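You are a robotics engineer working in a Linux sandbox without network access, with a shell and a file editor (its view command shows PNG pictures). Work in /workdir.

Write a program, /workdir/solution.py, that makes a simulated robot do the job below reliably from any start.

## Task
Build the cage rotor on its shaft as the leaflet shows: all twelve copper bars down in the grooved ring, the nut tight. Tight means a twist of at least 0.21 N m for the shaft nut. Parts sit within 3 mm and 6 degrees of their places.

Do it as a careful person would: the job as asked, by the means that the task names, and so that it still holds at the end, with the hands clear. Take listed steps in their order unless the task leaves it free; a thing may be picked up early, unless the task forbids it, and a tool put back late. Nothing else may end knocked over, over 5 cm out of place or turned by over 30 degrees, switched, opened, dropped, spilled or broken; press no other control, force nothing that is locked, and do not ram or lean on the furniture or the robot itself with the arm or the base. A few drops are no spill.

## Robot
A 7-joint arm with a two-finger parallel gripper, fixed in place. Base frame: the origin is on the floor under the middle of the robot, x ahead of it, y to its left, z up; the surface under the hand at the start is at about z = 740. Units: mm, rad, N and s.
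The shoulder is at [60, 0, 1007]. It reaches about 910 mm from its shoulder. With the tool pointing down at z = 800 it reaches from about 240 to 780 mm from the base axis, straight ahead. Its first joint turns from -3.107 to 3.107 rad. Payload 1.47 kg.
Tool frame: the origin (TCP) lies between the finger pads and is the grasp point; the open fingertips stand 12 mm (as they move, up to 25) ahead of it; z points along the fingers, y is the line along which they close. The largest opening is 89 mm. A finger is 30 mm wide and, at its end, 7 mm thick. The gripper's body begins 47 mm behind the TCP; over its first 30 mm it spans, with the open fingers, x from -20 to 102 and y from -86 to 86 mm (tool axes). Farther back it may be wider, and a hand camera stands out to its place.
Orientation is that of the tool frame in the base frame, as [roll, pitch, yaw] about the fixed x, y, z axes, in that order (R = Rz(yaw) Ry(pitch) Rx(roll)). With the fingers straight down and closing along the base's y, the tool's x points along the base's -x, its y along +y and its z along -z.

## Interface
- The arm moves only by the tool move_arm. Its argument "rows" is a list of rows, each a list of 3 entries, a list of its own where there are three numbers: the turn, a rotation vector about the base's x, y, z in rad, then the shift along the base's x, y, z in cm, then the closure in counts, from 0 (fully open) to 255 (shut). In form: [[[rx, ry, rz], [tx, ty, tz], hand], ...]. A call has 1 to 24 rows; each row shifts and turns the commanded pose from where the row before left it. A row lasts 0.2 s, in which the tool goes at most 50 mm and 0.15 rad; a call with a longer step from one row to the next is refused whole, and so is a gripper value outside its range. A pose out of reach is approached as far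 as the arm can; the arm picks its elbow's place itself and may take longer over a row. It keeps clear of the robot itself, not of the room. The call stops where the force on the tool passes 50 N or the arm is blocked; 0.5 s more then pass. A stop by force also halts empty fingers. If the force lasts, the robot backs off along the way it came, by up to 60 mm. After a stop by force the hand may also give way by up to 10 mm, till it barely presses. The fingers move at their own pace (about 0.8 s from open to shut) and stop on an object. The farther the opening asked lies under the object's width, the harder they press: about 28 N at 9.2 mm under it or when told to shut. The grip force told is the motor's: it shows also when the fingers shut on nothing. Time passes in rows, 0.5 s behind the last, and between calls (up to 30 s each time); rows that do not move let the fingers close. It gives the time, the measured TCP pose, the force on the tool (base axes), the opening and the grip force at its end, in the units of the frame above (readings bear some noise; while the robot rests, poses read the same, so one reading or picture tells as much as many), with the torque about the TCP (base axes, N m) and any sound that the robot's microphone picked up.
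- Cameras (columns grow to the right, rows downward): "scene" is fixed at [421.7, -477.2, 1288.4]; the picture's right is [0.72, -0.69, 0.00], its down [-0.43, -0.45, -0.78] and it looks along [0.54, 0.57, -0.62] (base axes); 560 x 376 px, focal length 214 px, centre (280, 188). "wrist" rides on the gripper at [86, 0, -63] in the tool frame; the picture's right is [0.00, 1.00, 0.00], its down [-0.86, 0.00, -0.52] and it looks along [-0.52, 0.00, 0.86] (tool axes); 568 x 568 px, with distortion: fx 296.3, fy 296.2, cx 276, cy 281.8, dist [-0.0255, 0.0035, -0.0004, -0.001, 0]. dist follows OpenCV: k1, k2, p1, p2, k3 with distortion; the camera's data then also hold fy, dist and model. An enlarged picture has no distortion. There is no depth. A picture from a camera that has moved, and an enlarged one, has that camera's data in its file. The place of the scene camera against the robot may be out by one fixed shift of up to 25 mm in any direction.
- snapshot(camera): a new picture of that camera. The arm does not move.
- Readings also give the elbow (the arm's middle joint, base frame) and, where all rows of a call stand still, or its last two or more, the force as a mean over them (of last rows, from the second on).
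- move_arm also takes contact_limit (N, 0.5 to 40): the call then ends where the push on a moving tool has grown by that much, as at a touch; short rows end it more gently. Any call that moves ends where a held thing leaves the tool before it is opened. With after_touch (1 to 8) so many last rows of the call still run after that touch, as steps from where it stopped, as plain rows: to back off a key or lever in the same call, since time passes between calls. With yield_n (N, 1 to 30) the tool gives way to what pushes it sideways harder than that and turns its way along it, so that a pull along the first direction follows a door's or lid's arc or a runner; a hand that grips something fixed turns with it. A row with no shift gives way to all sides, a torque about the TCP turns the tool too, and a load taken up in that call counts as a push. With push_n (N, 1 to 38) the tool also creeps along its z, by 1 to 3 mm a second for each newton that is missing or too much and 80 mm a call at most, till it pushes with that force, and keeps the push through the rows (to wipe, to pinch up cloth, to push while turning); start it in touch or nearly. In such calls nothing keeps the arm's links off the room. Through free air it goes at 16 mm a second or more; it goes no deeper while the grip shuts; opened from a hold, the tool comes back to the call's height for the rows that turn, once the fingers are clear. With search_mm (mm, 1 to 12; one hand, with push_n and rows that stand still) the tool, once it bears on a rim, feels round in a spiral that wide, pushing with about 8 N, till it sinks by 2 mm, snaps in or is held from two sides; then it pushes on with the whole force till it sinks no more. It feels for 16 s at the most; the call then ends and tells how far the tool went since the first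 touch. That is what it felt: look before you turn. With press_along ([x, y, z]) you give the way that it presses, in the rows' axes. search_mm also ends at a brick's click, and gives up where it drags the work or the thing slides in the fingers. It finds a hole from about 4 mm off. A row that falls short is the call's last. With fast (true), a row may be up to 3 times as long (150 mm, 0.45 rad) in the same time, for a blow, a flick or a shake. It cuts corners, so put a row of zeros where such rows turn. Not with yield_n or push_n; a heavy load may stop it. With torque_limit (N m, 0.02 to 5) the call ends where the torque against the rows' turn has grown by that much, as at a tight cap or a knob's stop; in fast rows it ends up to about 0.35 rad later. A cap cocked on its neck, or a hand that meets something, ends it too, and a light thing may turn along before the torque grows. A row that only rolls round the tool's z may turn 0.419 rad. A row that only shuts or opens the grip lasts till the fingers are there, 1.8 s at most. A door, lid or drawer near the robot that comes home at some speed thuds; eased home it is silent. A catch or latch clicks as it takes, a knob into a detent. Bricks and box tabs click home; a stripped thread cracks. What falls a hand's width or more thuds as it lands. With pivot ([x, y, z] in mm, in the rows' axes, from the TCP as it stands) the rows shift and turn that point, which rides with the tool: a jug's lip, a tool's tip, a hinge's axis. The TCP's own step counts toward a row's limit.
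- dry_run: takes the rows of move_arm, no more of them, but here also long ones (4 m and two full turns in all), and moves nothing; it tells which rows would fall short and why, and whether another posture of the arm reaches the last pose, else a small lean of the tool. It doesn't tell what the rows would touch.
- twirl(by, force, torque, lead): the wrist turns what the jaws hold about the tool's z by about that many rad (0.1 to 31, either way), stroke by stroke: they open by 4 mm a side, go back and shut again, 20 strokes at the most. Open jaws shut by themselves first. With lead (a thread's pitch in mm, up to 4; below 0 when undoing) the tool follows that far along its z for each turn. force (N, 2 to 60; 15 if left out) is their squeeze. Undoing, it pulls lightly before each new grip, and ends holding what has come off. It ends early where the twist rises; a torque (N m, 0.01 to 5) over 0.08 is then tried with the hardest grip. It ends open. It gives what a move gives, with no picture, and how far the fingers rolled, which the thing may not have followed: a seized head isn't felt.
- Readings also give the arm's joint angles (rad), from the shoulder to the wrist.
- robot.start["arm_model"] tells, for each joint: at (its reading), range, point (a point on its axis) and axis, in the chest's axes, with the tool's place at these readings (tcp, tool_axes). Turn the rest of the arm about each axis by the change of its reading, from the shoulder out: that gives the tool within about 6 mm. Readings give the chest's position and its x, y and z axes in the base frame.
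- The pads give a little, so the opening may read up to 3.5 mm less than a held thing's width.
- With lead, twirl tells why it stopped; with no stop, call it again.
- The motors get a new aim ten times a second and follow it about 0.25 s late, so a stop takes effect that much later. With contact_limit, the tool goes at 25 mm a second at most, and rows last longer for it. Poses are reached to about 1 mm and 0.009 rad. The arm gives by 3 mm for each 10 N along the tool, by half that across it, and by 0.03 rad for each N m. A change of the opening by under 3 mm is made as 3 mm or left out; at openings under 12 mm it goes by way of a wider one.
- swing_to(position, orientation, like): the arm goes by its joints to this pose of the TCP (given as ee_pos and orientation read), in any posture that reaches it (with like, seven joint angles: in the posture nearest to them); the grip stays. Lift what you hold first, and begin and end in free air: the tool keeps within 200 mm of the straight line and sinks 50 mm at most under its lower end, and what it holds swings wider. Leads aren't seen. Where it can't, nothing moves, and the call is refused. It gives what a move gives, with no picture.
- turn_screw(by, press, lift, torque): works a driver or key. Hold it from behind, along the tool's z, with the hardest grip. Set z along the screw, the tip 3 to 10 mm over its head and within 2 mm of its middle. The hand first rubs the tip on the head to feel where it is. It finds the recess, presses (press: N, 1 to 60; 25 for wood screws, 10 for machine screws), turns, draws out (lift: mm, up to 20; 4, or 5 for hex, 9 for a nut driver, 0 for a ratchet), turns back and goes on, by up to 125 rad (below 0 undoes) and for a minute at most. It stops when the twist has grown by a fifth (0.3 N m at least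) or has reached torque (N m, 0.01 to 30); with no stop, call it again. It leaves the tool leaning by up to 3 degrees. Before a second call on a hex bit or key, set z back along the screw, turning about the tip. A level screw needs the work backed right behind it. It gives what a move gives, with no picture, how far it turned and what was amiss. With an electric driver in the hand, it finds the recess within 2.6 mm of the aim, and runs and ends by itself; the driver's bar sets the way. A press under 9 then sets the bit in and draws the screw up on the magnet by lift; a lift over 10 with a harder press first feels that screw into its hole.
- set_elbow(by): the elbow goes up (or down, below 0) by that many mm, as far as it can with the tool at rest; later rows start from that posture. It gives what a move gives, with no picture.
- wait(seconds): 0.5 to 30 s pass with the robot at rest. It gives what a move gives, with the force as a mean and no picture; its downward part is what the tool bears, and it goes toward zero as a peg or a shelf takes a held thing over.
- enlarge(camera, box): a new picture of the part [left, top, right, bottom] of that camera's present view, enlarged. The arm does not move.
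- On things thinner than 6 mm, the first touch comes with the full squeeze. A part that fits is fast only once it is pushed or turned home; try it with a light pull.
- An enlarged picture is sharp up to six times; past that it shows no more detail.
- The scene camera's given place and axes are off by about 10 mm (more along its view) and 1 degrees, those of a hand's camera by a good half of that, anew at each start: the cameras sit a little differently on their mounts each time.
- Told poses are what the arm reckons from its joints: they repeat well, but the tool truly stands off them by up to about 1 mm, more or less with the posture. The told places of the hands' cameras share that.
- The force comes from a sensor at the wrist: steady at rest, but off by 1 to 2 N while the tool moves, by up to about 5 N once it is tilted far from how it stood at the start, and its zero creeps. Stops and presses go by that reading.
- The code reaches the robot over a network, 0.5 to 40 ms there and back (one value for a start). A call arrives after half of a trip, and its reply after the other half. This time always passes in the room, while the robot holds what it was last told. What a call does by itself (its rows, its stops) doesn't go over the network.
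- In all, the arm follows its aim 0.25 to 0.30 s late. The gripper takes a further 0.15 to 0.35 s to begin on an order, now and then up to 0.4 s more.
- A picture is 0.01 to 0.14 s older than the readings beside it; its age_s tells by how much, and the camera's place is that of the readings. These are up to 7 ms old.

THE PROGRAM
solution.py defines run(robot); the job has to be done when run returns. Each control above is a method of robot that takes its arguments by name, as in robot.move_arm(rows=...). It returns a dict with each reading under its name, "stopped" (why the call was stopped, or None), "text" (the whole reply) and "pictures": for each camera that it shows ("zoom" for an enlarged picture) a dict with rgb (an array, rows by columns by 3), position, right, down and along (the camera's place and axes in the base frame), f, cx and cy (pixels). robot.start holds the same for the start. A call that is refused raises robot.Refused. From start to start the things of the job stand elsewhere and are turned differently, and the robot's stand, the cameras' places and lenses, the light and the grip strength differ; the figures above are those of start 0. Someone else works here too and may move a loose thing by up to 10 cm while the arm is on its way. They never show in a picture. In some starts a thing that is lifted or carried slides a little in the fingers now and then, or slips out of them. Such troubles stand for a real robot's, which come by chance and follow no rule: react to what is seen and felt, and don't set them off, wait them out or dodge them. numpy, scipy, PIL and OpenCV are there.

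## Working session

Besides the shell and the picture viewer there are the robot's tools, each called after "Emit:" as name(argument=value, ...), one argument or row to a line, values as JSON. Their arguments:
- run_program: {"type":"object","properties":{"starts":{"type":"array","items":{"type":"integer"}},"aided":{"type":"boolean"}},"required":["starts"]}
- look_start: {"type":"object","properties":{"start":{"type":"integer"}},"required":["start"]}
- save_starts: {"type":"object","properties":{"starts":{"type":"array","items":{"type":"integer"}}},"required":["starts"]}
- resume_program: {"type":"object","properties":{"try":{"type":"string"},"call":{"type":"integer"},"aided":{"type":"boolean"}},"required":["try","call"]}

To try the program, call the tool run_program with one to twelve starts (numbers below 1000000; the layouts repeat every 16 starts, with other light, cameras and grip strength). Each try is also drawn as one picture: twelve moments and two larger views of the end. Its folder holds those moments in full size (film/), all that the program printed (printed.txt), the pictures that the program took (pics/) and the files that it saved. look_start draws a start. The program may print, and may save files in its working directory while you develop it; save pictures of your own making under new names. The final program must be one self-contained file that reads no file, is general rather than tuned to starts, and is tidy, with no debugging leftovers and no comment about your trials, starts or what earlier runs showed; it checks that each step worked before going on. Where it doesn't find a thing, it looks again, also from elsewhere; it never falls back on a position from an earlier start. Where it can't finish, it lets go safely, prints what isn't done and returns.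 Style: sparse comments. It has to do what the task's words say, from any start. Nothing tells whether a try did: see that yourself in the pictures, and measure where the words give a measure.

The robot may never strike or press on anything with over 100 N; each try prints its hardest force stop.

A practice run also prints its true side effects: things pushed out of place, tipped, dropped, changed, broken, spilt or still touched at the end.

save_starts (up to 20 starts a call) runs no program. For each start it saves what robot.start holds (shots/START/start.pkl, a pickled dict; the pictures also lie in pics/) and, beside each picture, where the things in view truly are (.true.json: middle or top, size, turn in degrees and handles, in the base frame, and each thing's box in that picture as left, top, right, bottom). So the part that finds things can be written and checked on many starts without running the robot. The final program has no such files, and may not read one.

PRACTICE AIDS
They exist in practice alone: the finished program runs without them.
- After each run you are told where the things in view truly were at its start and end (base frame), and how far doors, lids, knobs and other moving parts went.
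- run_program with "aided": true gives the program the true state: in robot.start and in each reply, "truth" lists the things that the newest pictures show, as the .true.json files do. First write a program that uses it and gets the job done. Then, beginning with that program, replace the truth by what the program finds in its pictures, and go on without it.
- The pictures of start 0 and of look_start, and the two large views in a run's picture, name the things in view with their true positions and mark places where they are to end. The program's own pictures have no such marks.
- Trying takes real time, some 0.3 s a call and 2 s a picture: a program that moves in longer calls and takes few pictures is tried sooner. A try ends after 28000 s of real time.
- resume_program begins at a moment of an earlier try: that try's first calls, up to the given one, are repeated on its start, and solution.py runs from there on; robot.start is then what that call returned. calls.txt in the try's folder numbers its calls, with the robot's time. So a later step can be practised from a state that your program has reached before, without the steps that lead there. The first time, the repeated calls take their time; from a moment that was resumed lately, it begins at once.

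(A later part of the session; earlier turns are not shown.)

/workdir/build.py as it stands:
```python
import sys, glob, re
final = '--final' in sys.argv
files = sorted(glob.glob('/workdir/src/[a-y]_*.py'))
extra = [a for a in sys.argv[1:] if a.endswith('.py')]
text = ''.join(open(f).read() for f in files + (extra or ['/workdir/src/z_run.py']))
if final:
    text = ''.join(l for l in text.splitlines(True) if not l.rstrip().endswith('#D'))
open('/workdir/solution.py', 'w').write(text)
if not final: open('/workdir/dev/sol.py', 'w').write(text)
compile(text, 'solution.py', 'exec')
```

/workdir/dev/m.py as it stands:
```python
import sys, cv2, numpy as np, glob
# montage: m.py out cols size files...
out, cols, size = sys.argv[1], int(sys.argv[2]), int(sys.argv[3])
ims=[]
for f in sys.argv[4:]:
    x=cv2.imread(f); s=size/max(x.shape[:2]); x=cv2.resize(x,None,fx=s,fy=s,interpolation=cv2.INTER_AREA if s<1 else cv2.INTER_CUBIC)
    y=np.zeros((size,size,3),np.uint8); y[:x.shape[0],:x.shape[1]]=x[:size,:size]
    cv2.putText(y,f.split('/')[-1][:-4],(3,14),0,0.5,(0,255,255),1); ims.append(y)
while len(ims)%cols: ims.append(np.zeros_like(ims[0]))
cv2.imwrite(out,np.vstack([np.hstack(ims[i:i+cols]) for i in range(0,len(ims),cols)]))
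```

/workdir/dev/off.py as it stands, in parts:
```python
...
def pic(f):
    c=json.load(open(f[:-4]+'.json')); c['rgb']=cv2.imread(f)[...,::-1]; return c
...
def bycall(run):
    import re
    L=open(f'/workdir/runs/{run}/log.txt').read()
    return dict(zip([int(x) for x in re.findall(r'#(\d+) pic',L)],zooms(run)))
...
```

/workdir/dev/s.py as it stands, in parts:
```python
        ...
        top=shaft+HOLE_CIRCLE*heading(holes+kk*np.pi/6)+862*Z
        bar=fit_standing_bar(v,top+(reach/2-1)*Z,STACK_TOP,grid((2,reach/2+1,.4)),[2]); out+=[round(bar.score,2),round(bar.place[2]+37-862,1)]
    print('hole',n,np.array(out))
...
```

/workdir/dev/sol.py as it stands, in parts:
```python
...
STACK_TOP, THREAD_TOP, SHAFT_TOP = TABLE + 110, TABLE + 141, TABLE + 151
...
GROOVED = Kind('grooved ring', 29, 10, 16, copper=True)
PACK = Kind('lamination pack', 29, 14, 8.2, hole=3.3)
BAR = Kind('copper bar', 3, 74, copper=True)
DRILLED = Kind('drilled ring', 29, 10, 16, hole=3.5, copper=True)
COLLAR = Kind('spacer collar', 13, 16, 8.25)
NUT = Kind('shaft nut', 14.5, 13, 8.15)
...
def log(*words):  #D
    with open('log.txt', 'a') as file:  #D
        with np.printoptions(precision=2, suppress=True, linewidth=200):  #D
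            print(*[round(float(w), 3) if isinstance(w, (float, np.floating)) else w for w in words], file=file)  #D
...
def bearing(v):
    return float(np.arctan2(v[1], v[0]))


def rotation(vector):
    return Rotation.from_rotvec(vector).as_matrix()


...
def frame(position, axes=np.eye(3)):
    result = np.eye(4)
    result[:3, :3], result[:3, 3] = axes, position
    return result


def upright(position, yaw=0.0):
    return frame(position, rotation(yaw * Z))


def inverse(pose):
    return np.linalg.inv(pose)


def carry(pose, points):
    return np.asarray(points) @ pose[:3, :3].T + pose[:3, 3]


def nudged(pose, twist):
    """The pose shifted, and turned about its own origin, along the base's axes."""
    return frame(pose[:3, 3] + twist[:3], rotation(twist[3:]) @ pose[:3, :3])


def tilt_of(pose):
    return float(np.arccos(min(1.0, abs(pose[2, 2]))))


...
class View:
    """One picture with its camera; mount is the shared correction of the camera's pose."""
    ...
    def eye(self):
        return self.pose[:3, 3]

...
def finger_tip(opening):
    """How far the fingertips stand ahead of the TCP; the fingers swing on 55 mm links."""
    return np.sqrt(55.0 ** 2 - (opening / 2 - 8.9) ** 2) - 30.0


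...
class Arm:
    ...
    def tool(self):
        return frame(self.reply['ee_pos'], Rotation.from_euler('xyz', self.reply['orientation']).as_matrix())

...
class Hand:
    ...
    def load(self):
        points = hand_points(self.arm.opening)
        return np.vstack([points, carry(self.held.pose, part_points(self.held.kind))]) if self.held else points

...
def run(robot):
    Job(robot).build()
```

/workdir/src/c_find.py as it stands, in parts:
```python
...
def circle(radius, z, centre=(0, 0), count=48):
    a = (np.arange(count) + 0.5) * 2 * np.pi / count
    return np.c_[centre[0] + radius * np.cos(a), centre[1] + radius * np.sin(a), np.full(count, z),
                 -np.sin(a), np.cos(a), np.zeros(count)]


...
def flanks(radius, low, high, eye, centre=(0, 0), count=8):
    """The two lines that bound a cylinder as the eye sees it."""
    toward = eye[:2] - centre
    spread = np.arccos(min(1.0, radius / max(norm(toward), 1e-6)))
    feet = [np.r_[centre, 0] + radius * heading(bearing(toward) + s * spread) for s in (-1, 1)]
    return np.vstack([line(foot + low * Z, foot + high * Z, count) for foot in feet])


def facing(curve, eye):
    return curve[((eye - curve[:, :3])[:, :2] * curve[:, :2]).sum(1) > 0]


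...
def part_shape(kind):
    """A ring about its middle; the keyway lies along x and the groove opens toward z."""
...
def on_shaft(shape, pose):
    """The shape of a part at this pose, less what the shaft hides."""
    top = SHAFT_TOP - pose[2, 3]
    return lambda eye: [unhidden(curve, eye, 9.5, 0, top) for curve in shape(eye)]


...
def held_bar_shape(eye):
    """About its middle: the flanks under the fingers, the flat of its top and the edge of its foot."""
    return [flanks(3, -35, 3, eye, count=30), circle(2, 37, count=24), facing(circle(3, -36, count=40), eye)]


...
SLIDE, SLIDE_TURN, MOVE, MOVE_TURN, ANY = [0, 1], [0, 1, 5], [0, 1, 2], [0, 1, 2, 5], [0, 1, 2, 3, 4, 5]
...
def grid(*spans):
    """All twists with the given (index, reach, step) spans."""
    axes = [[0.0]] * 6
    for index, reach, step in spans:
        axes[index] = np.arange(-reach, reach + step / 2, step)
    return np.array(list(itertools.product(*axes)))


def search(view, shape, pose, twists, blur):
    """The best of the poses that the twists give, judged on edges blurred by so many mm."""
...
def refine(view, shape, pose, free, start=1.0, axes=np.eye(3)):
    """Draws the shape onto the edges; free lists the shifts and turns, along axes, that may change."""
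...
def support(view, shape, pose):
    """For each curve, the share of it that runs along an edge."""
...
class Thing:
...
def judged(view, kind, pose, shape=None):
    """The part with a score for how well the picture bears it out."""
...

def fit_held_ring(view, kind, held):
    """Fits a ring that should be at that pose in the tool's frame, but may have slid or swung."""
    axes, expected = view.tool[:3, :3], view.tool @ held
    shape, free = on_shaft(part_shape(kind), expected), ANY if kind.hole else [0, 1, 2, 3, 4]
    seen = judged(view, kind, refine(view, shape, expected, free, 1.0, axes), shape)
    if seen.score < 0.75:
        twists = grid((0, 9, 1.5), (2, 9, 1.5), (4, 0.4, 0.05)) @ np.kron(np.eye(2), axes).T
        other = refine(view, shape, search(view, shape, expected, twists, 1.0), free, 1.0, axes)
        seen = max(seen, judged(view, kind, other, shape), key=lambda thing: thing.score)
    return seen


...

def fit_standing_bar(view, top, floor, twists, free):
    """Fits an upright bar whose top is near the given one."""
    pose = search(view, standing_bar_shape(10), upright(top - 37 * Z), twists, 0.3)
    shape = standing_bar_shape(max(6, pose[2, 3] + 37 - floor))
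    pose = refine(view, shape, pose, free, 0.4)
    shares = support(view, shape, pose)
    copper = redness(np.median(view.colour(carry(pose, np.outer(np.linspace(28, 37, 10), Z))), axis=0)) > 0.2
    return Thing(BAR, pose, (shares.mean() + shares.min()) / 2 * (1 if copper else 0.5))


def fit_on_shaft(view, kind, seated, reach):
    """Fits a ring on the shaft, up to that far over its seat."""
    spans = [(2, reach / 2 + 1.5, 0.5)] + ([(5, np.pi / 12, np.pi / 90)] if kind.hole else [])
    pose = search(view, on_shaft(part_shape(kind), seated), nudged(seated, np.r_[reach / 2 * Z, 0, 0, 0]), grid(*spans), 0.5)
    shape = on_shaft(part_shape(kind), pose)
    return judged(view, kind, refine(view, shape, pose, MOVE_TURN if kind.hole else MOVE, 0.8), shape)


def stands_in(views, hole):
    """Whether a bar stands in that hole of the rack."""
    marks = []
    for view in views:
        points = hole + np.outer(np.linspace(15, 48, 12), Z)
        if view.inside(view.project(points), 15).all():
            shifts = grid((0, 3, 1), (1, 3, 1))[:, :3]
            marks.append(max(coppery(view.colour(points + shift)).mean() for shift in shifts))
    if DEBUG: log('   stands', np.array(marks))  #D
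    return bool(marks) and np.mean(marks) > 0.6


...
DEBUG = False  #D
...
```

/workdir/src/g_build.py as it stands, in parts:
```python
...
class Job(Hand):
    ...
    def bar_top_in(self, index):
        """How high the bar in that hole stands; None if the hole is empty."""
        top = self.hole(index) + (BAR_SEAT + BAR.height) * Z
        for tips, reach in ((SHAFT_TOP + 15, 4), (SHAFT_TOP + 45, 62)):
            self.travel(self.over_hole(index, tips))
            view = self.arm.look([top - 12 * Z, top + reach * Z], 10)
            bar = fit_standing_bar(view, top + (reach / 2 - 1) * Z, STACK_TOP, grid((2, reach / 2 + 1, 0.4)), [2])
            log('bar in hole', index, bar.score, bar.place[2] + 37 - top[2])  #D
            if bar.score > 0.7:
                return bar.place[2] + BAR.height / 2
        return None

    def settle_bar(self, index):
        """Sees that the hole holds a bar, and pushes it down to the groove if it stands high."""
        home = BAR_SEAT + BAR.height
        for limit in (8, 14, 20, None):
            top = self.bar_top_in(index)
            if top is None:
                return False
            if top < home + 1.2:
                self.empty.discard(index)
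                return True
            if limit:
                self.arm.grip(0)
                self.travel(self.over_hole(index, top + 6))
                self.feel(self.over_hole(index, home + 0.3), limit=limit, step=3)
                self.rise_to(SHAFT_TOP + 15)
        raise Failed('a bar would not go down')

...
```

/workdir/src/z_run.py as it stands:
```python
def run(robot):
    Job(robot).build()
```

```bash
cd /workdir && python3 - <<'E'
p='/workdir/src/c_find.py'; s=open(p).read()
s=s.replace("    pose = refine(view, shape, pose, free, 0.4)\n    shares","    pose = refine(view, shape, pose, free, 0.4, rotation(bearing(view.eye - top) * Z))\n    shares")
open(p,'w').write(s)
p='/workdir/src/g_build.py'; s=open(p).read()
s=s.replace("0.4)), [2])","0.4)), [1, 2])").replace("top < home + 1.2","top < home + 2.5").replace("if bar.score > 0.7:","if bar.score > 0.6:")
open(p,'w').write(s)
E
python3 build.py && cd dev && sed -i 's/\.4)),\[2\])/.4)),[1,2])/' s.py && python3 s.py | grep hole
```

```text
hole 146 [ 0.92  0.3   0.92  0.3   0.08 -2.4   0.1  21.4 ]
hole 161 [ 0.94  1.    0.94  1.    0.11 -1.7   0.09 45.3 ]
hole 176 [ 0.94  0.6   0.94  0.6   0.06 -0.4   0.09 17.2 ]
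hole 195 [ 0.94  0.4   0.94  0.4   0.09 -2.6   0.05 44.  ]
hole 210 [ 0.94  0.1   0.94  0.1   0.07 -2.1   0.05 45.1 ]
hole 225 [ 1.    0.    1.    0.    0.06 -2.3   0.09 16.8 ]
hole 240 [ 0.91  0.2   0.91  0.2   0.07 -2.3   0.1  17.9 ]
hole 255 [ 0.92 -0.    0.92 -0.    0.04  0.1   0.06 43.8 ]
hole 270 [ 0.89  0.4   0.89  0.4   0.05  3.9   0.06 23.3 ]
hole 287 [ 0.89  0.4   0.89  0.4   0.06  2.9   0.19 18.8 ]
hole 302 [ 0.97  0.5   0.97  0.5   0.06  4.9   0.07 40.5 ]
hole 317 [ 0.97 -0.3   0.97 -0.3   0.97 -0.2   0.97 -0.2 ]
```

Emit:
run_program(
  starts=[1,2,11],
)

```text
start 1: the program ran to its end; ended at 274 s after 178 calls; force stops 0; side effects: cage bar1 is still touched; picture: runs/010_start1/film.png
truly, at the start (base frame, mm): grooved end ring middle [720.0, -151.0, 745.0], turned -46.0 degrees; lamination pack middle [637.0, 152.0, 747.0], turned -76.0 degrees; lamination pack middle [639.0, -32.0, 747.0], turned 33.0 degrees; lamination pack middle [503.0, -26.0, 747.0], turned -84.0 degrees; lamination pack middle [729.0, 243.0, 747.0], turned 98.0 degrees; copper bar middle [597.0, -255.0, 783.0], turned -122.0 degrees; copper bar middle [580.0, -282.0, 783.0], turned -122.0 degrees; copper bar middle [563.0, -309.0, 783.0], turned -122.0 degrees; copper bar middle [546.0, -336.0, 783.0], turned -122.0 degrees; copper bar middle [634.0, -278.0, 783.0], turned -122.0 degrees; copper bar middle [617.0, -305.0, 783.0], turned -122.0 degrees; copper bar middle [600.0, -332.0, 783.0], turned -122.0 degrees; copper bar middle [583.0, -360.0, 783.0], turned -122.0 degrees; drilled end ring middle [507.0, 106.0, 745.0], turned 164.0 degrees; spacer collar middle [677.0, -484.0, 748.0], turned -172.0 degrees; shaft nut middle [696.0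, -236.0, 746.0], turned -70.0 degrees
truly, at the end (base frame, mm): grooved end ring middle [625.0, -130.0, 789.0], turned -48.0 degrees; lamination pack middle [625.0, -130.0, 815.0], turned -89.0 degrees; lamination pack middle [625.0, -130.0, 829.0], turned -89.0 degrees; lamination pack middle [625.0, -130.0, 801.0], turned -89.0 degrees; lamination pack middle [625.0, -130.0, 843.0], turned -92.0 degrees; copper bar middle [597.0, -255.0, 783.0], turned -122.0 degrees; copper bar middle [613.0, -152.0, 992.0], turned -130.0 degrees; copper bar middle [603.0, -130.0, 825.0], turned -96.0 degrees; copper bar middle [606.0, -142.0, 825.0], turned -138.0 degrees; copper bar middle [634.0, -279.0, 783.0], turned -122.0 degrees; copper bar middle [617.0, -306.0, 783.0], turned -122.0 degrees; copper bar middle [600.0, -333.0, 783.0], turned -122.0 degrees; drilled end ring middle [507.0, 106.0, 745.0], turned 164.0 degrees; spacer collar middle [677.0, -484.0, 748.0], turned -172.0 degrees; shaft nut middle [696.0, -236.0, 746.0], turned -70.0 degrees; bar holder middle [573.0, -334.0, 755.0], turned -122.0 degrees
a bar is not where it was; looking again
Stopped: a bar would not go in. Not done: bar 3, bar 4, bar 5, bar 6, bar 7, bar 8, bar 9, bar 10, bar 11, bar 12, the drilled ring, the collar, setting the nut on, tightening the nut.

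start 2: the program ran to its end; ended at 873 s after 413 calls; force stops 0; side effects: none; picture: runs/010_start2/film.png
truly, at the start (base frame, mm): grooved end ring middle [746.0, 156.0, 745.0], turned 16.0 degrees; lamination pack middle [733.0, -69.0, 747.0], turned 97.0 degrees; lamination pack middle [547.0, 320.0, 747.0], turned 122.0 degrees; lamination pack middle [680.0, 36.0, 747.0], turned 13.0 degrees; lamination pack middle [800.0, 279.0, 747.0], turned -119.0 degrees; copper bar middle [590.0, -165.0, 783.0], turned -100.0 degrees; copper bar middle [584.0, -196.0, 783.0], turned -100.0 degrees; copper bar middle [578.0, -228.0, 783.0], turned -100.0 degrees; copper bar middle [572.0, -259.0, 783.0], turned -100.0 degrees; copper bar middle [567.0, -291.0, 783.0], turned -100.0 degrees; copper bar middle [561.0, -322.0, 783.0], turned -100.0 degrees; copper bar middle [633.0, -173.0, 783.0], turned -100.0 degrees; copper bar middle [627.0, -204.0, 783.0], turned -100.0 degrees; copper bar middle [622.0, -236.0, 783.0], turned -100.0 degrees; copper bar middle [616.0, -267.0, 783.0], turned -100.0 degrees; copper bar middle [610.0, -299.0, 783.0], turned -100.0 degrees
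truly, at the end (base frame, mm): grooved end ring middle [575.0, -80.0, 789.0], turned -12.0 degrees; lamination pack middle [575.0, -80.0, 829.0], turned -91.0 degrees; lamination pack middle [575.0, -80.0, 801.0], turned -92.0 degrees; lamination pack middle [575.0, -80.0, 815.0], turned -91.0 degrees; lamination pack middle [575.0, -80.0, 843.0], turned -92.0 degrees; copper bar middle [553.0, -80.0, 825.0], turned -78.0 degrees; copper bar middle [555.0, -91.0, 825.0], turned -74.0 degrees; copper bar middle [563.0, -99.0, 825.0], turned -108.0 degrees; copper bar middle [575.0, -102.0, 825.0], turned -102.0 degrees; copper bar middle [586.0, -100.0, 825.0], turned -80.0 degrees; copper bar middle [594.0, -92.0, 825.0], turned -108.0 degrees; copper bar middle [598.0, -81.0, 825.0], turned -101.0 degrees; copper bar middle [595.0, -69.0, 825.0], turned -93.0 degrees; copper bar middle [587.0, -61.0, 825.0], turned -89.0 degrees; copper bar middle [575.0, -58.0, 825.0], turned -102.0 degrees; copper bar middle [564.0, -60.0, 825.0], turned -89.0 degrees
the grooved ring is not where it was; looking again
Stopped: the nut did not come tight. Not done: tightening the nut.

start 11: the program ran to its end; ended at 258 s after 162 calls; force stops 0; side effects: none; picture: runs/010_start11/film.png
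truly, at the start (base frame, mm): grooved end ring middle [357.0, -131.0, 745.0], turned -83.0 degrees; lamination pack middle [425.0, 39.0, 747.0], turned -145.0 degrees; lamination pack middle [535.0, 192.0, 747.0], turned -135.0 degrees; lamination pack middle [575.0, -55.0, 747.0], turned -14.0 degrees; lamination pack middle [350.0, 133.0, 747.0], turned -178.0 degrees; copper bar middle [518.0, -366.0, 783.0], turned -55.0 degrees; copper bar middle [536.0, -392.0, 783.0], turned -55.0 degrees; copper bar middle [555.0, -418.0, 783.0], turned -55.0 degrees; copper bar middle [573.0, -445.0, 783.0], turned -55.0 degrees; copper bar middle [592.0, -471.0, 783.0], turned -55.0 degrees; copper bar middle [611.0, -497.0, 783.0], turned -55.0 degrees; copper bar middle [554.0, -341.0, 783.0], turned -55.0 degrees; copper bar middle [572.0, -367.0, 783.0], turned -55.0 degrees; copper bar middle [591.0, -393.0, 783.0], turned -55.0 degrees; copper bar middle [609.0, -419.0, 783.0], turned -55.0 degrees; copper bar middle [628.0, -445.0, 783.0], turned -55.0 degrees
truly, at the end (base frame, mm): grooved end ring middle [526.0, -175.0, 796.0], turned -59.0 degrees; lamination pack middle [425.0, 39.0, 747.0], turned -145.0 degrees; lamination pack middle [535.0, 192.0, 747.0], turned -135.0 degrees; lamination pack middle [575.0, -55.0, 747.0], turned -14.0 degrees; lamination pack middle [350.0, 133.0, 747.0], turned -178.0 degrees; copper bar middle [518.0, -366.0, 783.0], turned -55.0 degrees; copper bar middle [536.0, -392.0, 783.0], turned -55.0 degrees; copper bar middle [555.0, -418.0, 783.0], turned -55.0 degrees; copper bar middle [573.0, -445.0, 783.0], turned -55.0 degrees; copper bar middle [592.0, -471.0, 783.0], turned -55.0 degrees; copper bar middle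 [611.0, -497.0, 783.0], turned -55.0 degrees; copper bar middle [554.0, -341.0, 783.0], turned -55.0 degrees; copper bar middle [572.0, -367.0, 783.0], turned -55.0 degrees; copper bar middle [591.0, -393.0, 783.0], turned -55.0 degrees; copper bar middle [609.0, -419.0, 783.0], turned -55.0 degrees; copper bar middle [628.0, -445.0, 783.0], turned -55.0 degrees
Stopped: no grooved ring was found. Not done: the grooved ring, pack 1, pack 2, pack 3, pack 4, bar 1, bar 2, bar 3, bar 4, bar 5, bar 6, bar 7, bar 8, bar 9, bar 10, bar 11, bar 12, the drilled ring, the collar, setting the nut on, tightening the nut.
```

```bash
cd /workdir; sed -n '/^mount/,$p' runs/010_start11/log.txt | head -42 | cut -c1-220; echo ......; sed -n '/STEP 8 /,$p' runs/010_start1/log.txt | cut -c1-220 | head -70
```

```text
mount [-0.88  3.04  3.73] [-0.16  0.09 -0.44] fixture [ 525.24 -180.02  740.  ] -3.138 rms [0.53, 0.19, 0.34, 0.49, 0.65, 0.46]
key [0.61 0.48 0.45 0.44 0.42 0.27 0.18 0.16 0.08 0.03 0.03 0.02]
key at 179.5
leaflet 1.0 [ 785.89 -271.73  740.  ] -0.08
rack [ 582.22 -418.54  770.  ] {0, 1, 2, 3, 4, 5, 6, 7, 8, 9, 10, 11} loose [('drill', [709.3, 111.3], 1.0), ('groov', [357.1, -132.6], 1.0), ('lamin', [535.5, 192.1], 0.96), ('lamin', [575.4, -55.2], 0.96), ('lamin', [3
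=== STEP 1 after call 25
grasp grooved ring 0.0 46.111 [ 357.09 -132.61  763.2    -0.42   -0.     -0.  ] 74
  #26 t58 mv [ 357.09 -132.61  853.2    -0.42    0.      0.  ] err [-1.29 -0.29  1.2 ] F [-0.3 -0.1 -0.1] op 73.9 0.0
  #27 pic drift [-0.99 -0.1   1.39 -0.21 -0.5  -0.11]
flat grooved ring [ 357.34 -130.66  744.79] [ 0.25  1.95 -0.21] 0.987
grasp grooved ring 0.0 46.628 [ 357.34 -130.66  763.2    -0.41   -0.     -0.  ] 74
  #28 t59 mv [ 357.34 -130.66  813.2    -0.41    0.      0.  ] err [-1.34 -0.14  1.2 ] F [-0.1  0.   0. ] op 73.9 0.1
  #29 t62 mv [ 358.33 -130.56  761.81   -0.41    0.01    0.  ] err [-1.53 -0.04  0.99] F [0.  0.1 0.3] op 73.9 0.1
  #30 pic drift [-1.24  0.13  1.16 -0.04 -0.96 -0.27]
flat grooved ring [ 357.49 -130.58  745.14] [0.15 0.08 0.14] 0.987
  #31 t64 mv [ 358.33 -130.56  761.81   -0.41    0.01    0.  ] err [-1.43 -0.04  1.09] F [-0.1  0.1  0.5] op 58.1 28.5
  #32 t65 mv [ 358.33 -130.56  791.81   -0.41    0.01    0.  ] err [-1.73 -0.64  1.39] F [-0.2 -0.1 -1. ] op 58.1 28.5
  #33 t67 mv [ 524.87 -179.81  931.96   -0.37   -0.     -0.  ] err [-0.87 -0.79  1.34] F [-0.5 -0.1 -1. ] op 57.8 27.6
  #34 pic drift [-0.67 -0.91  1.79 -0.34 -0.52  0.31]
in hand grooved ring 1.0 [ 0.25 -0.06 18.01] [-0.12 -0.06  0.05] [-0.23 -0.14 -0.  ]
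  #35 t68 mv [ 525.56 -179.04  916.22   -0.37    0.     -0.01] err [-1.36  0.04  1.08] F [-0.4 -0.1 -0.8] op 57.8 27.8
  #36 pic drift [-0.9   0.1   1.39 -0.04 -0.57 -0.35]
in hand grooved ring 0.974 [ 0.26 -0.06 18.01] [ 0.01 -0.   -0.01] [-0.02  0.    0.  ]
   feed from 894.609 to 824.023 fix [ 0.22 -1.02  0.   -0.15  0.04  0.32] aside [0. 0. 0. 0. 0. 0.]
  #37 t73 mv [ 525.78 -180.07  845.64   -0.37    0.     -0.  ] err [-0.98 -0.33  1.56] F [ 0.4  0.2 -1.1] op 57.8 28.0
  #38 t74 mv [ 525.78 -180.07  845.64   -0.37    0.     -0.  ] err [-0.88 -0.43  1.66] F [0.5 0.  0.1] op 67.3 0.1
  #39 t75 mv [ 525.78 -180.07  928.32   -0.37    0.     -0.  ] err [-0.88 -0.53  1.78] F [-0.3  0.  -0.2] op 67.3 0.1
  #40 pic drift [-0.5  -0.46  1.82  0.3  -0.74  0.2 ]
  #41 t77 mv [ 525.24 -180.02  961.     -0.37    0.      0.  ] err [-1.44 -0.48  1.6 ] F [-0.1  0.  -0.4] op 67.3 0.0
  #42 pic drift [-1.1  -0.51  2.04  0.28 -0.22  0.08]
on shaft grooved ring 0.385 [ 2.62 -1.64  5.7 ] 0.0
  #43 t79 mv [ 355.48 -238.94 1100.     -0.68   -0.39   -0.48] err [-2.28  0.04  2.  ] F [-0.5  1.  -0.4] op 67.3 0.0
  #44 pic drift [-1.58  0.19  2.28 -0.01 -0.61 -0.  ]
  #45 pic drift [-1.54  0.13  2.11 -0.03 -0.58  0.06]
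  #46 pic drift [-1.48  0.15  2.02 -0.02 -0.56  0.1 ]
  #47 t82 mv [ 435.73  -56.79 1100.     -0.15   -0.09   -0.61] err [-1.63  0.39  1.9 ] F [-0.2  1.1  0.5] op 67.3 0.0
  #48 pic drift [-1.04  0.57  2.2   0.29 -0.02 -0.33]
  #49 pic drift [-1.02  0.5   2.2   0.28 -0.   -0.35]
  #50 pic drift [-1.11  0.42  2.29  0.26  0.   -0.36]
  #51 t84 mv [ 412.89  140.95 1100.      0.38    0.23   -0.58] err [-1.59  0.75  1.6 ] F [0.5 1.2 0.9] op 67.3 0.1
  #52 pic drift [-1.12  0.7   1.84  0.06 -0.29 -0.35]
  #53 pic drift [-1.1   0.63  1.93  0.05 -0.26 -0.37]
......
=== STEP 8 after call 129
  #130 t211 mv [ 576.51 -287.76  863.68   -2.1     0.      0.  ] err [-0.81  2.56 -0.68] F [-0.4 -0.2  0. ] op 16.0 0.0
  #131 pic drift [-1.01  2.53 -0.7  -0.21 -0.09 -0.47]
bar 10 [-1.72 -1.4   0.  ] 0.5 [-2.1 -0.   0. ]
LOST a bar is not where it was
  #132 t213 mv [ 576.51 -287.76  925.99   -2.1     0.      0.  ] err [-0.61  2.76 -0.29] F [-0.1  0.   0. ] op 16.0 0.0
  #133 t214 mv [ 609.76 -155.83  930.68   -2.1     0.      0.  ] err [-0.26  3.13  0.02] F [-0.4 -0.2  0.1] op 16.0 0.1
  #134 pic drift [-0.71  3.39  0.11 -0.23 -0.27 -0.56]
bar in hole 2 0.06 4.172
  #135 t215 mv [ 609.76 -155.83  960.68   -2.1     0.      0.  ] err [-0.16  2.53  0.32] F [-0.4 -0.4  0.4] op 16.0 0.1
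  #136 pic drift [-0.74  2.69  0.45 -0.27 -0.26 -0.62]
bar in hole 2 0.153 37.327
  #137 t219 mv [ 355.48 -238.94 1100.     -0.68   -0.39   -0.48] err [-1.18  3.34 -0.1 ] F [-0.7 -0.1  0.7] op 16.0 0.0
  #138 pic drift [-1.75  2.85 -0.16  0.06  0.3  -0.62]
  #139 pic drift [-1.84  2.78 -0.15  0.01  0.3  -0.61]
  #140 pic drift [-1.85  2.8  -0.25 -0.01  0.31 -0.59]
  #141 t222 mv [ 435.73  -56.79 1100.     -0.15   -0.09   -0.61] err [-0.73  3.89  0.  ] F [-0.4 -0.2  0.2] op 16.0 0.2
  #142 pic drift [-1.11  3.39 -0.02 -0.07  0.3   0.08]
  #143 pic drift [-1.08  3.24  0.08 -0.09  0.32  0.06]
  #144 pic drift [-1.06  3.4   0.07 -0.14  0.35  0.04]
  #145 t224 mv [ 412.89  140.95 1100.      0.38    0.23   -0.58] err [-0.59  4.45  0.4 ] F [-0.1 -0.2  0.3] op 16.0 0.1
  #146 pic drift [-0.81  3.94  0.42 -0.21  0.18  0.  ]
  #147 pic drift [-0.72  3.88  0.41 -0.24  0.21 -0.  ]
  #148 pic drift [-0.73  3.81  0.41 -0.25  0.23  0.  ]
rack [ 572.69 -333.96  770.  ] {0, 1, 2, 3, 4, 5, 6, 7, 10, 11} loose [('drill', [505.3, 107.0], 1.0), ('shaft', [697.7, -236.6], 1.0), ('space', [677.5, -484.6], 0.97)]
  #149 t242 mv [ 576.58 -287.74  863.68   -2.1     0.      0.  ] err [-1.88  3.64  0.72] F [-0.2 -0.4  0.3] op 16.0 0.0
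  #150 pic drift [-2.4   3.52  0.71  0.03  0.08 -0.42]
bar 10 [-0.88  0.15  0.  ] 0.911 [-2.1 -0.   0. ]
  #151 t245 mv [ 578.09 -291.1   824.98   -2.1    -0.      0.  ] err [-1.49  3.7   0.82] F [-0.3 -0.4  0.2] op 16.0 0.1
  #152 t246 mv [ 578.09 -291.1   824.98   -2.1    -0.      0.  ] err [-1.59  3.7   0.82] F [-0.5 -0.3  0.2] op 5.9 27.1
  #153 t247 mv [ 578.09 -291.1   864.98   -2.1    -0.      0.  ] err [-1.79  3.4   1.62] F [-0.3 -0.1 -0.2] op 5.9 27.0
hole 809.179 2 -2.103
  #154 t250 mv [ 609.76 -155.83  947.68   -2.1     0.      0.  ] err [-1.76  3.93  1.22] F [-0.5 -0.1  0. ] op 5.9 27.1
  #155 pic drift [-2.36  4.24  1.62 -0.18  0.08 -0.21]
in hand copper bar 0.817 [-9.84 -0.22 45.48] [-2.84 -0.22  2.8 ] [-0.19  2.22 -0.  ]
  #156 t252 mv [ 609.71 -163.98  934.45   -2.1     0.03   -0.02] err [-1.61  3.98  0.75] F [-0.4 -0.1  0.1] op 5.9 26.8
  #157 pic drift [-2.01  3.91  0.93 -0.25 -0.61 -0.39]
in hand copper bar 0.794 [-9.67 -0.19 45.33] [ 0.17  0.02 -0.16] [ 0.01 -0.09  0.  ]
   feed from 853.446 to 806.628 fix [-0.21  0.53  0.    0.04  0.28  0.13] aside [0. 0. 0. 0. 0. 0.]
  #158 t255 mv [ 609.5  -163.45  887.63   -2.1     0.04   -0.01] err [-1.    4.85 20.87] F [-0.1  1.9 -1.9] op 5.9 26.8 stopped in row 11: the force on the tool changed by as much as was ask
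TOUCH at 827.501 [ 0.3  2.  -2. ]
  #159 t256 mv [ 609.5  -163.45  911.51   -2.1     0.04   -0.01] err [-1.1   4.25  0.49] F [-0.1  2.2 -2.1] op 5.9 26.7
  #160 pic drift [-1.48  4.74  0.66 -0.25  0.03 -0.79]
   feed from 830.224 to 806.628 fix [-0.54 -0.82  0.   -0.   -0.32  0.2 ] aside [-0.31 -0.26  0.    0.    0.    0.  ]
  #161 t258 mv [ 608.66 -164.54  887.91   -2.1     0.03   -0.01] err [-0.66  4.64 23.09] F [ 0.4  2.6 -2.6] op 5.9 27.5 stopped in row 5: the force on the tool changed by as much as was aske
TOUCH at 830.224 [ 0.8  2.7 -2.7]
  #162 t259 mv [ 609.5  -163.45  914.51   -2.1     0.04   -0.01] err [-2.1   3.75 -1.31] F [ 1.8  2.5 -3.5] op 5.9 26.9
  #163 pic drift [-2.83  3.98 -1.36  0.29 -0.63 -0.53]
   feed from 831.203 to 806.628 fix [ 0.82 -0.06  0.   -0.27  0.01  0.07] aside [ 0.68  0.99  0.   -0.    0.    0.  ]
  #164 t260 mv [ 611.   -162.52  889.93   -2.11    0.04   -0.01] err [-2.3   3.42 18.57] F [ 0.   1.6 -3.5] op 5.9 26.7 stopped in row 6: the force on the tool changed by as much as was aske
TOUCH at 825.157 [ 0.4  1.7 -3.6]
  #165 t262 mv [ 611.   -162.52  911.46   -2.11    0.04   -0.01] err [-2.2   3.42 -0.06] F [ 0.   2.7 -3.9] op 5.9 26.8
  #166 pic drift [-2.49  3.49  0.03  0.04 -1.18  0.56]
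   feed from 829.552 to 806.628 fix [-1.02 -0.51  0.    0.13  0.27 -0.55] aside [0.75 0.01 0.   0.   0.   0.  ]
  #167 t263 mv [ 610.73 -163.02  888.53   -2.1     0.04   -0.02] err [-2.03  3.52 21.77] F [-0.4  2.6 -1.9] op 5.9 26.8 stopped in row 5: the force on the tool changed by as much as was aske
TOUCH at 829.552 [ 0.   2.7 -2. ]
  #168 t264 mv [ 611.   -162.52  914.46   -2.11    0.04   -0.01] err [-2.5   2.92 -3.46] F [-0.4  3.1 -4.4] op 5.9 27.3
  #169 pic drift [-2.97  3.14 -3.37  0.1  -0.47 -0.7 ]
   feed from 829.152 to 806.628 fix [-0.54 -0.15  0.    0.09 -0.08  0.08] aside [-0.69  0.89  0.   -0.    0.    0.  ]
  #170 t266 mv [ 609.77 -161.79  891.93   -2.1     0.04   -0.01] err [-1.57  2.79 16.67] F [ 0.1  2.2 -2.3] op 5.9 27.2 stopped in row 5: the force on the tool changed by as much as was aske
TOUCH at 823.324 [ 0.5  2.3 -2.4]
  #171 t267 mv [ 609.77 -161.79  911.63   -2.1     0.04   -0.01] err [-1.97  2.99 -1.13] F [ 2.1  2.5 -4.5] op 5.9 26.6
  #172 pic drift [-2.41  3.33 -1.28  0.11  0.08 -1.  ]
   feed from 828.413 to 806.628 fix [ 0.13 -1.07  0.   -0.   -0.28  0.15] aside [-0.39 -0.9   0.    0.    0.    0.  ]
  #173 t268 mv [ 609.51 -163.77  889.85   -2.1     0.03   -0.01] err [-1.21  3.87 19.75] F [ 0.4  4.1 -0.5] op 5.9 26.9 stopped in row 5: the force on the tool changed by as much as was aske
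TOUCH at 828.413 [ 0.8  4.2 -0.6]
  #174 t269 mv [ 609.77 -161.79  914.63   -2.1     0.04   -0.01] err [-1.77  2.49 -3.83] F [ 2.6  4.2 -3.5] op 5.9 26.7
  #175 pic drift [-2.21  2.55 -3.71 -0.08 -0.41 -1.09]
   feed from 828.98 to 806.628 fix [-0.07 -0.3   0.    0.09 -0.03  0.2 ] aside [ 1.21  1.93  0.   -0.    0.    0.  ]
  #176 t271 mv [ 610.91 -160.16  892.28   -2.1     0.04   -0.01] err [-2.21  1.06 16.02] F [ 0.7  3.1 -2.5] op 5.9 27.1 stopped in row 5: the force on the tool changed by as much as was aske
```

```bash
cd /workdir && sed -n '/STEP 20 /,$p' runs/010_start2/log.txt | grep -v "mv \[" | cut -c1-220 | tail -48; cd dev; python3 - <<'E'
from off import *
import subprocess
a=bycall('010_start11'); b=bycall('010_start1')
subprocess.run(['python3','m.py','../v/a.png','3','440',a[36],a[40],a[42],b[131],b[155],b[157]])
E
```

```text
=== STEP 20 after call 352
grasp shaft nut 0.0 9.402 [ 500.35 -185.06  766.71   -0.4    -0.     -0.  ] 45.0
  #354 pic drift [ 1.81  2.48  1.49  0.35 -0.25 -0.68]
flat shaft nut [ 500.56 -183.95  745.72] [ 0.2   1.12 -0.78] 0.938
grasp shaft nut 0.0 8.483 [ 500.56 -183.95  766.71   -0.4    -0.     -0.  ] 45.0
  #357 pic drift [ 2.2   2.51  1.77  0.58  0.22 -0.91]
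flat shaft nut [ 501.87 -184.44  746.54] [ 1.32 -0.5   0.04] 0.99
  #361 pic drift [ 2.21  2.86  1.6   0.08 -0.01 -0.35]
in hand shaft nut 0.927 [-1.71 -0.32 23.18] [-2.76 -0.32  2.68] [-1.2  -1.95 -0.01]
  #363 pic drift [ 2.08  2.38  2.36  0.3  -0.11 -0.89]
in hand shaft nut 0.943 [-1.06 -0.27 22.58] [ 0.65  0.05 -0.6 ] [1.08 0.22 0.  ]
   feed from 896.367 to 875.3 fix [-0.32  1.06  0.   -0.1  -0.85  0.61] aside [0. 0. 0. 0. 0. 0.]
  #367 pic drift [ 1.92  2.8   2.14  0.51 -0.14 -1.06]
on shaft shaft nut 0.872 [ 0.84 -0.01  0.8 ] 0.0
=== STEP 21 after call 367
  #369 pic drift [ 2.37  2.72  1.63  0.21  0.04 -0.83]
  #371 pic drift [ 2.43  2.83  1.94  0.19  0.02 -0.93]
on shaft shaft nut 0.969 [0.91 0.02 9.74] 0.0
  #373 pic drift [ 2.33  2.05  2.19  0.4  -0.4  -1.  ]
  #375 twirl 592.8 [575.3  -79.8  896.6   -3.34  -0.    -0.01] 19.024 None : 7
  #378 pic drift [-1.38  0.02 -1.45  0.07 -0.47 -0.72]
on shaft shaft nut 0.961 [ 1.25 -0.16  5.63] 0.0
  #380 pic drift [-1.1   0.39 -0.67  0.02 -0.22 -0.88]
  #382 twirl 666.7 [575.2  -80.   892.6   -3.35   0.01   0.  ] 19.024 None : 7
  #385 pic drift [-0.97  0.03 -0.72 -0.08 -0.65 -0.07]
on shaft shaft nut 0.925 [1.04 0.28 1.19] 0.0
  #387 pic drift [-1.15 -0.2  -0.71 -0.23 -0.55  0.38]
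  #389 twirl 690.6 [576.1  -80.7  892.7   -0.76  -0.    -0.01] 0.367 the twist at the wrist rose to the torque asked for : 2
stopped: the twist at the wrist rose to the torque asked for
  #392 pic drift [-0.56  0.24  0.22 -0.04 -0.42 -0.41]
on shaft shaft nut 0.895 [1.26 0.56 1.3 ] 0.0
  #394 pic drift [-0.5   0.2  -0.15 -0.14 -0.1  -0.2 ]
  #396 twirl 746.4 [575.1  -79.6  892.1   -0.86   0.    -0.  ] 6.493 the twist at the wrist rose to the torque asked for : 6
stopped: the twist at the wrist rose to the torque asked for
  #399 pic drift [-0.8  -0.18  0.55 -0.08 -0.21 -0.18]
on shaft shaft nut 0.916 [1.   0.02 1.06] 0.0
  #401 pic drift [-1.11 -0.08 -0.45 -0.27 -0.41 -0.32]
  #403 twirl 814.9 [575.3  -78.6  893.1   -3.79   0.     0.  ] 12.758 None : 8
  #407 pic drift [-0.76 -1.37 -1.09  0.04 -0.34  0.04]
on shaft shaft nut 0.87 [0.93 0.12 1.27] 0.0
  #409 pic drift [-0.82 -1.34 -2.02 -0.07 -0.72  0.14]
  #411 twirl 870.8 [575.3  -79.4  893.7    1.42   0.01  -0.01] 5.707 the twist at the wrist rose to the torque asked for : 5
stopped: the twist at the wrist rose to the torque asked for
STOPPED the nut did not come tight
```

View /workdir/v/a.png

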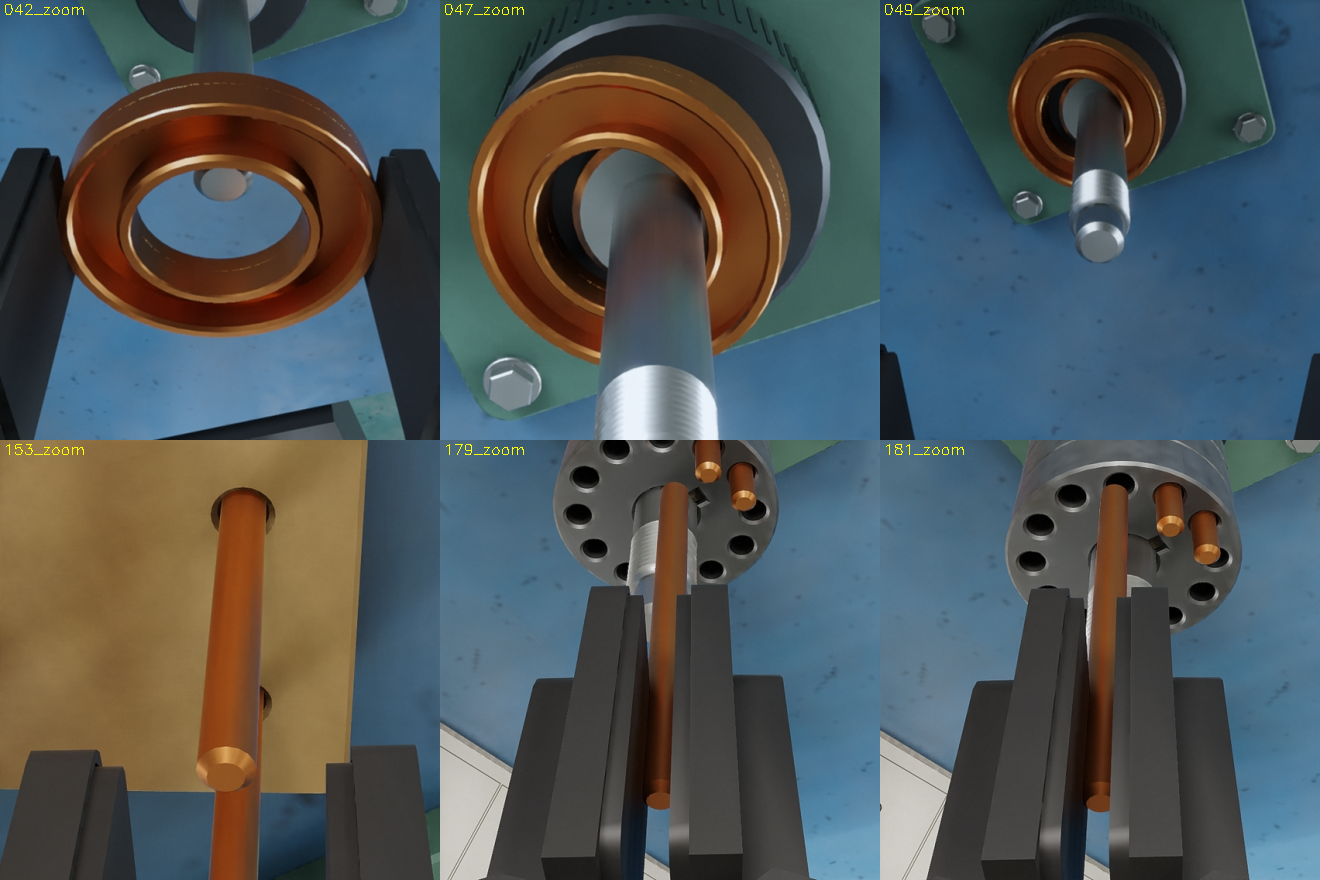

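```bash
cd /workdir && python3 - <<'E'
import re
p='/workdir/src/c_find.py'; s=open(p).read()
s=s.replace('''    """About its middle: the flanks under the fingers, the flat of its top and the edge of its foot."""
    return [flanks(3, -35, 3, eye, count=30), circle(2, 37, count=24), facing(circle(3, -36, count=40), eye)]''',
'''    """About its middle: the flanks under the fingers, the far edge of its top and the near edge of its foot."""
    return [flanks(3, -35, 0, eye, count=30), facing(circle(2, 37, count=40), -eye), facing(circle(3, -36, count=40), eye)]''')
a=s.index("def fit_held_ring"); b=s.index("def fit_standing_bar")
s=s[:a]+'''def fit_held(view, kind, held):
    """Fits a part that should be at that pose in the tool's frame; slides are assumed only as far as needed."""
    pivot = frame(27 * Z if kind is BAR else 0 * Z)
    base = held_bar_shape if kind is BAR else on_shaft(part_shape(kind), view.tool @ held)
    expected, best = view.tool @ held @ pivot, Thing(kind, view.tool @ held, -1)
    axes = upright([0, 0, 0], bearing(view.tool[:, 1]) - np.pi / 2)[:3, :3]
    usual = {BAR: [1, 2, 3, 4], GROOVED: [0, 1, 2, 3, 4], PACK: ANY, DRILLED: ANY}.get(kind, [1, 2])

    def shape(eye):
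        return [curve - np.r_[pivot[:3, 3], 0, 0, 0] for curve in base(eye + pivot[:3, 3])]

    for more, spans in (([], []), ([4], [(2, 16, 1), (4, 0.5, 0.025)]), ([0, 4], [(0, 12, 1.5), (2, 15, 1.5), (4, 0.5, 0.05)])):
        pose = search(view, shape, expected, grid(*spans) @ np.kron(np.eye(2), axes).T, 0.7)
        for start in (1.0, 0.4):
            pose = refine(view, shape, pose, sorted({*usual, *more}), start, axes)
        shares = support(view, shape, pose)[:3]
        score = (shares.mean() + shares.min()) / 2
        if DEBUG: log('   held', more, shares, (inverse(view.tool) @ pose @ inverse(pivot))[:3, 3] - held[:3, 3])  #D
        if score > best.score + 0.08:
            best = Thing(kind, pose @ inverse(pivot), score)
        if best.score > 0.8:
            break
    return best


'''+s[b:]
s=s.replace("return Thing(BAR, pose, (shares.mean() + shares.min()) / 2 * (1 if copper else 0.5))","return Thing(BAR, pose, shares.mean() * (1 if copper else 0.5))")
a=s.index("def fit_on_shaft"); b=s.index("def stands_in")
s=s[:a]+'''def fit_on_shaft(view, kind, seated, reach):
    """Fits a ring on the shaft, up to that far over its seat, where it may also lie askew."""
    play = kind.bore - 6 if reach > 5 else 0
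    spans = [(2, reach / 2 + 1.5, 1 if play else 0.5), (0, play, max(1, play / 5)), (1, play, max(1, play / 5))]
    turns = [(5, np.pi / 12, np.pi / 45)] if kind.hole else []
    plain = on_shaft(part_shape(kind), seated)
    pose = search(view, lambda eye: plain(eye)[:2] if play else plain(eye), nudged(seated, np.r_[reach / 2 * Z, 0, 0, 0]),
                  grid(*spans, *([] if play else turns)), 1.0 if play else 0.5)
    shape = on_shaft(part_shape(kind), pose)
    if play:
        pose = refine(view, lambda eye: shape(eye)[:2], pose, [0, 1, 2, 3, 4], 2.0)
        pose = search(view, shape, pose, grid(*turns), 0.5)
    pose = refine(view, shape, pose, (ANY if kind.hole else ANY[:5]) if play else (MOVE_TURN if kind.hole else MOVE), 0.8)
    return judged(view, kind, pose, shape)


'''+s[b:]
open(p,'w').write(s)
E
python3 build.py && cd dev && cat > s.py <<'E'
from off import *
import pickle,re
def state(run):
    f=sorted(glob.glob(f'/workdir/runs/{run}/state_*.pkl'),key=lambda f:int(f[:-4].split('_')[-1]))[1]
    st=pickle.load(open(f,'rb')); return st['arm'][2]['camera'],st['arm'][2]['mount'],st['bench'][2]['fixture'][:3,3]*[1,1,0],st['holes']
def view(run,n):
    cam,m,_,_=state(run); v=View(pic(bycall(run)[n]),m); v.tool=v.told@inverse(cam); return v
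if __name__=='__main__':
  for run,grip,aside in (('008_start0',14,5),('010_start1',19,7),('010_start2',19,7)):
    L=open(f'/workdir/runs/{run}/log.txt').read().split('\n')
    ns=[int(re.search(r'#(\d+)',L[i-1]).group(1)) for i,l in enumerate(L) if l.startswith(('bar in hand','in hand copper'))]
    held=frame([-aside,0,finger_tip(6)-grip+37],np.diag([1.,-1,-1]))
    for n in ns[::1 if run=='010_start1' else 3]:
        v=view(run,n); t=time.time(); s=fit_held(v,BAR,held); c=inverse(v.tool)@s.pose
        print(run,n,round(s.score,2),carry(c,37*Z)-carry(held,37*Z),carry(c,-37*Z)-carry(held,-37*Z),round(time.time()-t,1))
  run='010_start11'; v=view(run,42); shaft=state(run)[2]
  t=time.time(); s=fit_on_shaft(v,GROOVED,upright(shaft+789*Z),107); print(s.score,s.place,np.degrees(tilt_of(s.pose)),time.time()-t)
  run='008_start0'; shaft,holes=state(run)[2:]
  for n,kind,seat in ((41,GROOVED,784),(59,PACK,794),(131,PACK,836),(334,DRILLED,850),(361,COLLAR,850),(41,PACK,794),(59,PACK,808),(104,PACK,836),(317,DRILLED,850),(334,COLLAR,850),(361,NUT,875)):
    v=view(run,n); w=upright(shaft+(seat+kind.height/2)*Z,holes); out=[]
    for reach in (3,SHAFT_TOP-seat):
        t=time.time(); s=fit_on_shaft(v,kind,w,reach); out+=[round(s.score,2),s.place-w[:3,3],round(time.time()-t,1)]
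    print(n,kind.name,*out)
E
python3 s.py
```

```text
008_start0 139 1.0 [ 0.02 -0.05  0.47] [-0.13 -0.35  0.47] 0.0
008_start0 184 0.99 [-0.23 -0.09  0.82] [ 1.47 -0.3   0.8 ] 0.1
008_start0 233 1.0 [-0.   -0.08 -0.59] [ 0.    0.32 -0.59] 0.1
008_start0 278 1.0 [-0.11 -0.1   1.24] [ 0.71 -0.06  1.23] 0.1
010_start1 108 0.64 [ 0.14 -0.25  2.25] [-0.84 -0.04  2.24] 0.5
010_start1 110 0.68 [ 0.15 -0.36  2.19] [-0.71 -0.03  2.19] 0.9
010_start1 122 0.78 [-0.12  0.15  0.01] [ 0.78 -0.03  0.  ] 0.8
010_start1 124 0.82 [-0.76 -0.09  0.36] [4.92 0.46 0.14] 0.2
010_start1 155 0.82 [-0.03  0.1   0.11] [0.22 0.03 0.11] 0.1
010_start1 157 0.82 [-0.03  0.1   0.1 ] [0.24 0.04 0.1 ] 0.1
010_start2 146 1.0 [-0.04 -0.18 -0.59] [ 0.27 -0.15 -0.59] 0.2
010_start2 162 0.97 [ 0.02 -0.18  0.06] [-0.15 -0.17  0.06] 0.1
010_start2 188 1.0 [-0.23 -0.21  0.14] [ 1.5  -0.24  0.12] 0.1
010_start2 204 1.0 [-0.1  -0.23  0.03] [ 0.65 -0.25  0.03] 0.1
010_start2 242 1.0 [-0.07 -0.22 -0.47] [ 0.47 -0.17 -0.47] 0.1
010_start2 258 0.98 [-0.48 -0.28 -0.27] [ 3.   -0.06 -0.35] 0.1
010_start2 275 0.98 [-0.29 -0.09 -0.32] [ 1.85 -0.51 -0.35] 0.2
010_start2 301 1.0 [-0.05 -0.19 -0.02] [ 0.31 -0.15 -0.02] 0.1
010_start2 317 0.97 [-0.02 -0.12 -0.24] [ 0.12 -0.35 -0.24] 0.1
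0.7820686875564924 [ 525.92 -175.51  793.91] 20.29125012975991 0.4710061550140381
41 grooved ring 0.96 [-0.33  0.32 -0.16] 0.1 0.97 [-0.3   0.31 -0.09] 0.5
59 lamination pack 1.0 [ 0.1  -0.21  0.99] 0.1 0.57 [ 0.76 -3.8   1.42] 0.2
131 lamination pack 0.98 [0.15 0.09 0.69] 0.1 1.0 [0.2  0.08 0.74] 0.2
334 drilled ring 0.92 [0.53 0.12 0.2 ] 0.1 0.9 [ 0.38  0.18 -0.07] 0.4
361 spacer collar 1.0 [ 0.35 -0.07  1.19] 0.1 0.74 [ 5.37  1.21 12.42] 0.2
41 lamination pack 0.16 [-0.67  0.3  -3.31] 0.2 0.33 [ -0.01  -0.38 -17.4 ] 0.4
59 lamination pack 0.39 [-0.21  0.92 -2.51] 0.1 1.0 [  0.19  -0.27 -12.88] 0.2
104 lamination pack 0.35 [-0.21 -1.41 -4.87] 0.1 0.45 [-1.29  4.5  -3.89] 0.2
317 drilled ring 0.1 [ 1.47 -0.77 -0.86] 0.1 0.13 [  2.21  -1.33 -12.62] 0.3
334 spacer collar 0.26 [ 5.63 -1.89 11.88] 0.0 0.7 [ 3.23 -0.2   4.36] 0.1
361 shaft nut 0.15 [-5.87  0.43 -8.16] 0.0 0.35 [-33.49   5.44 -40.84] 0.1
```

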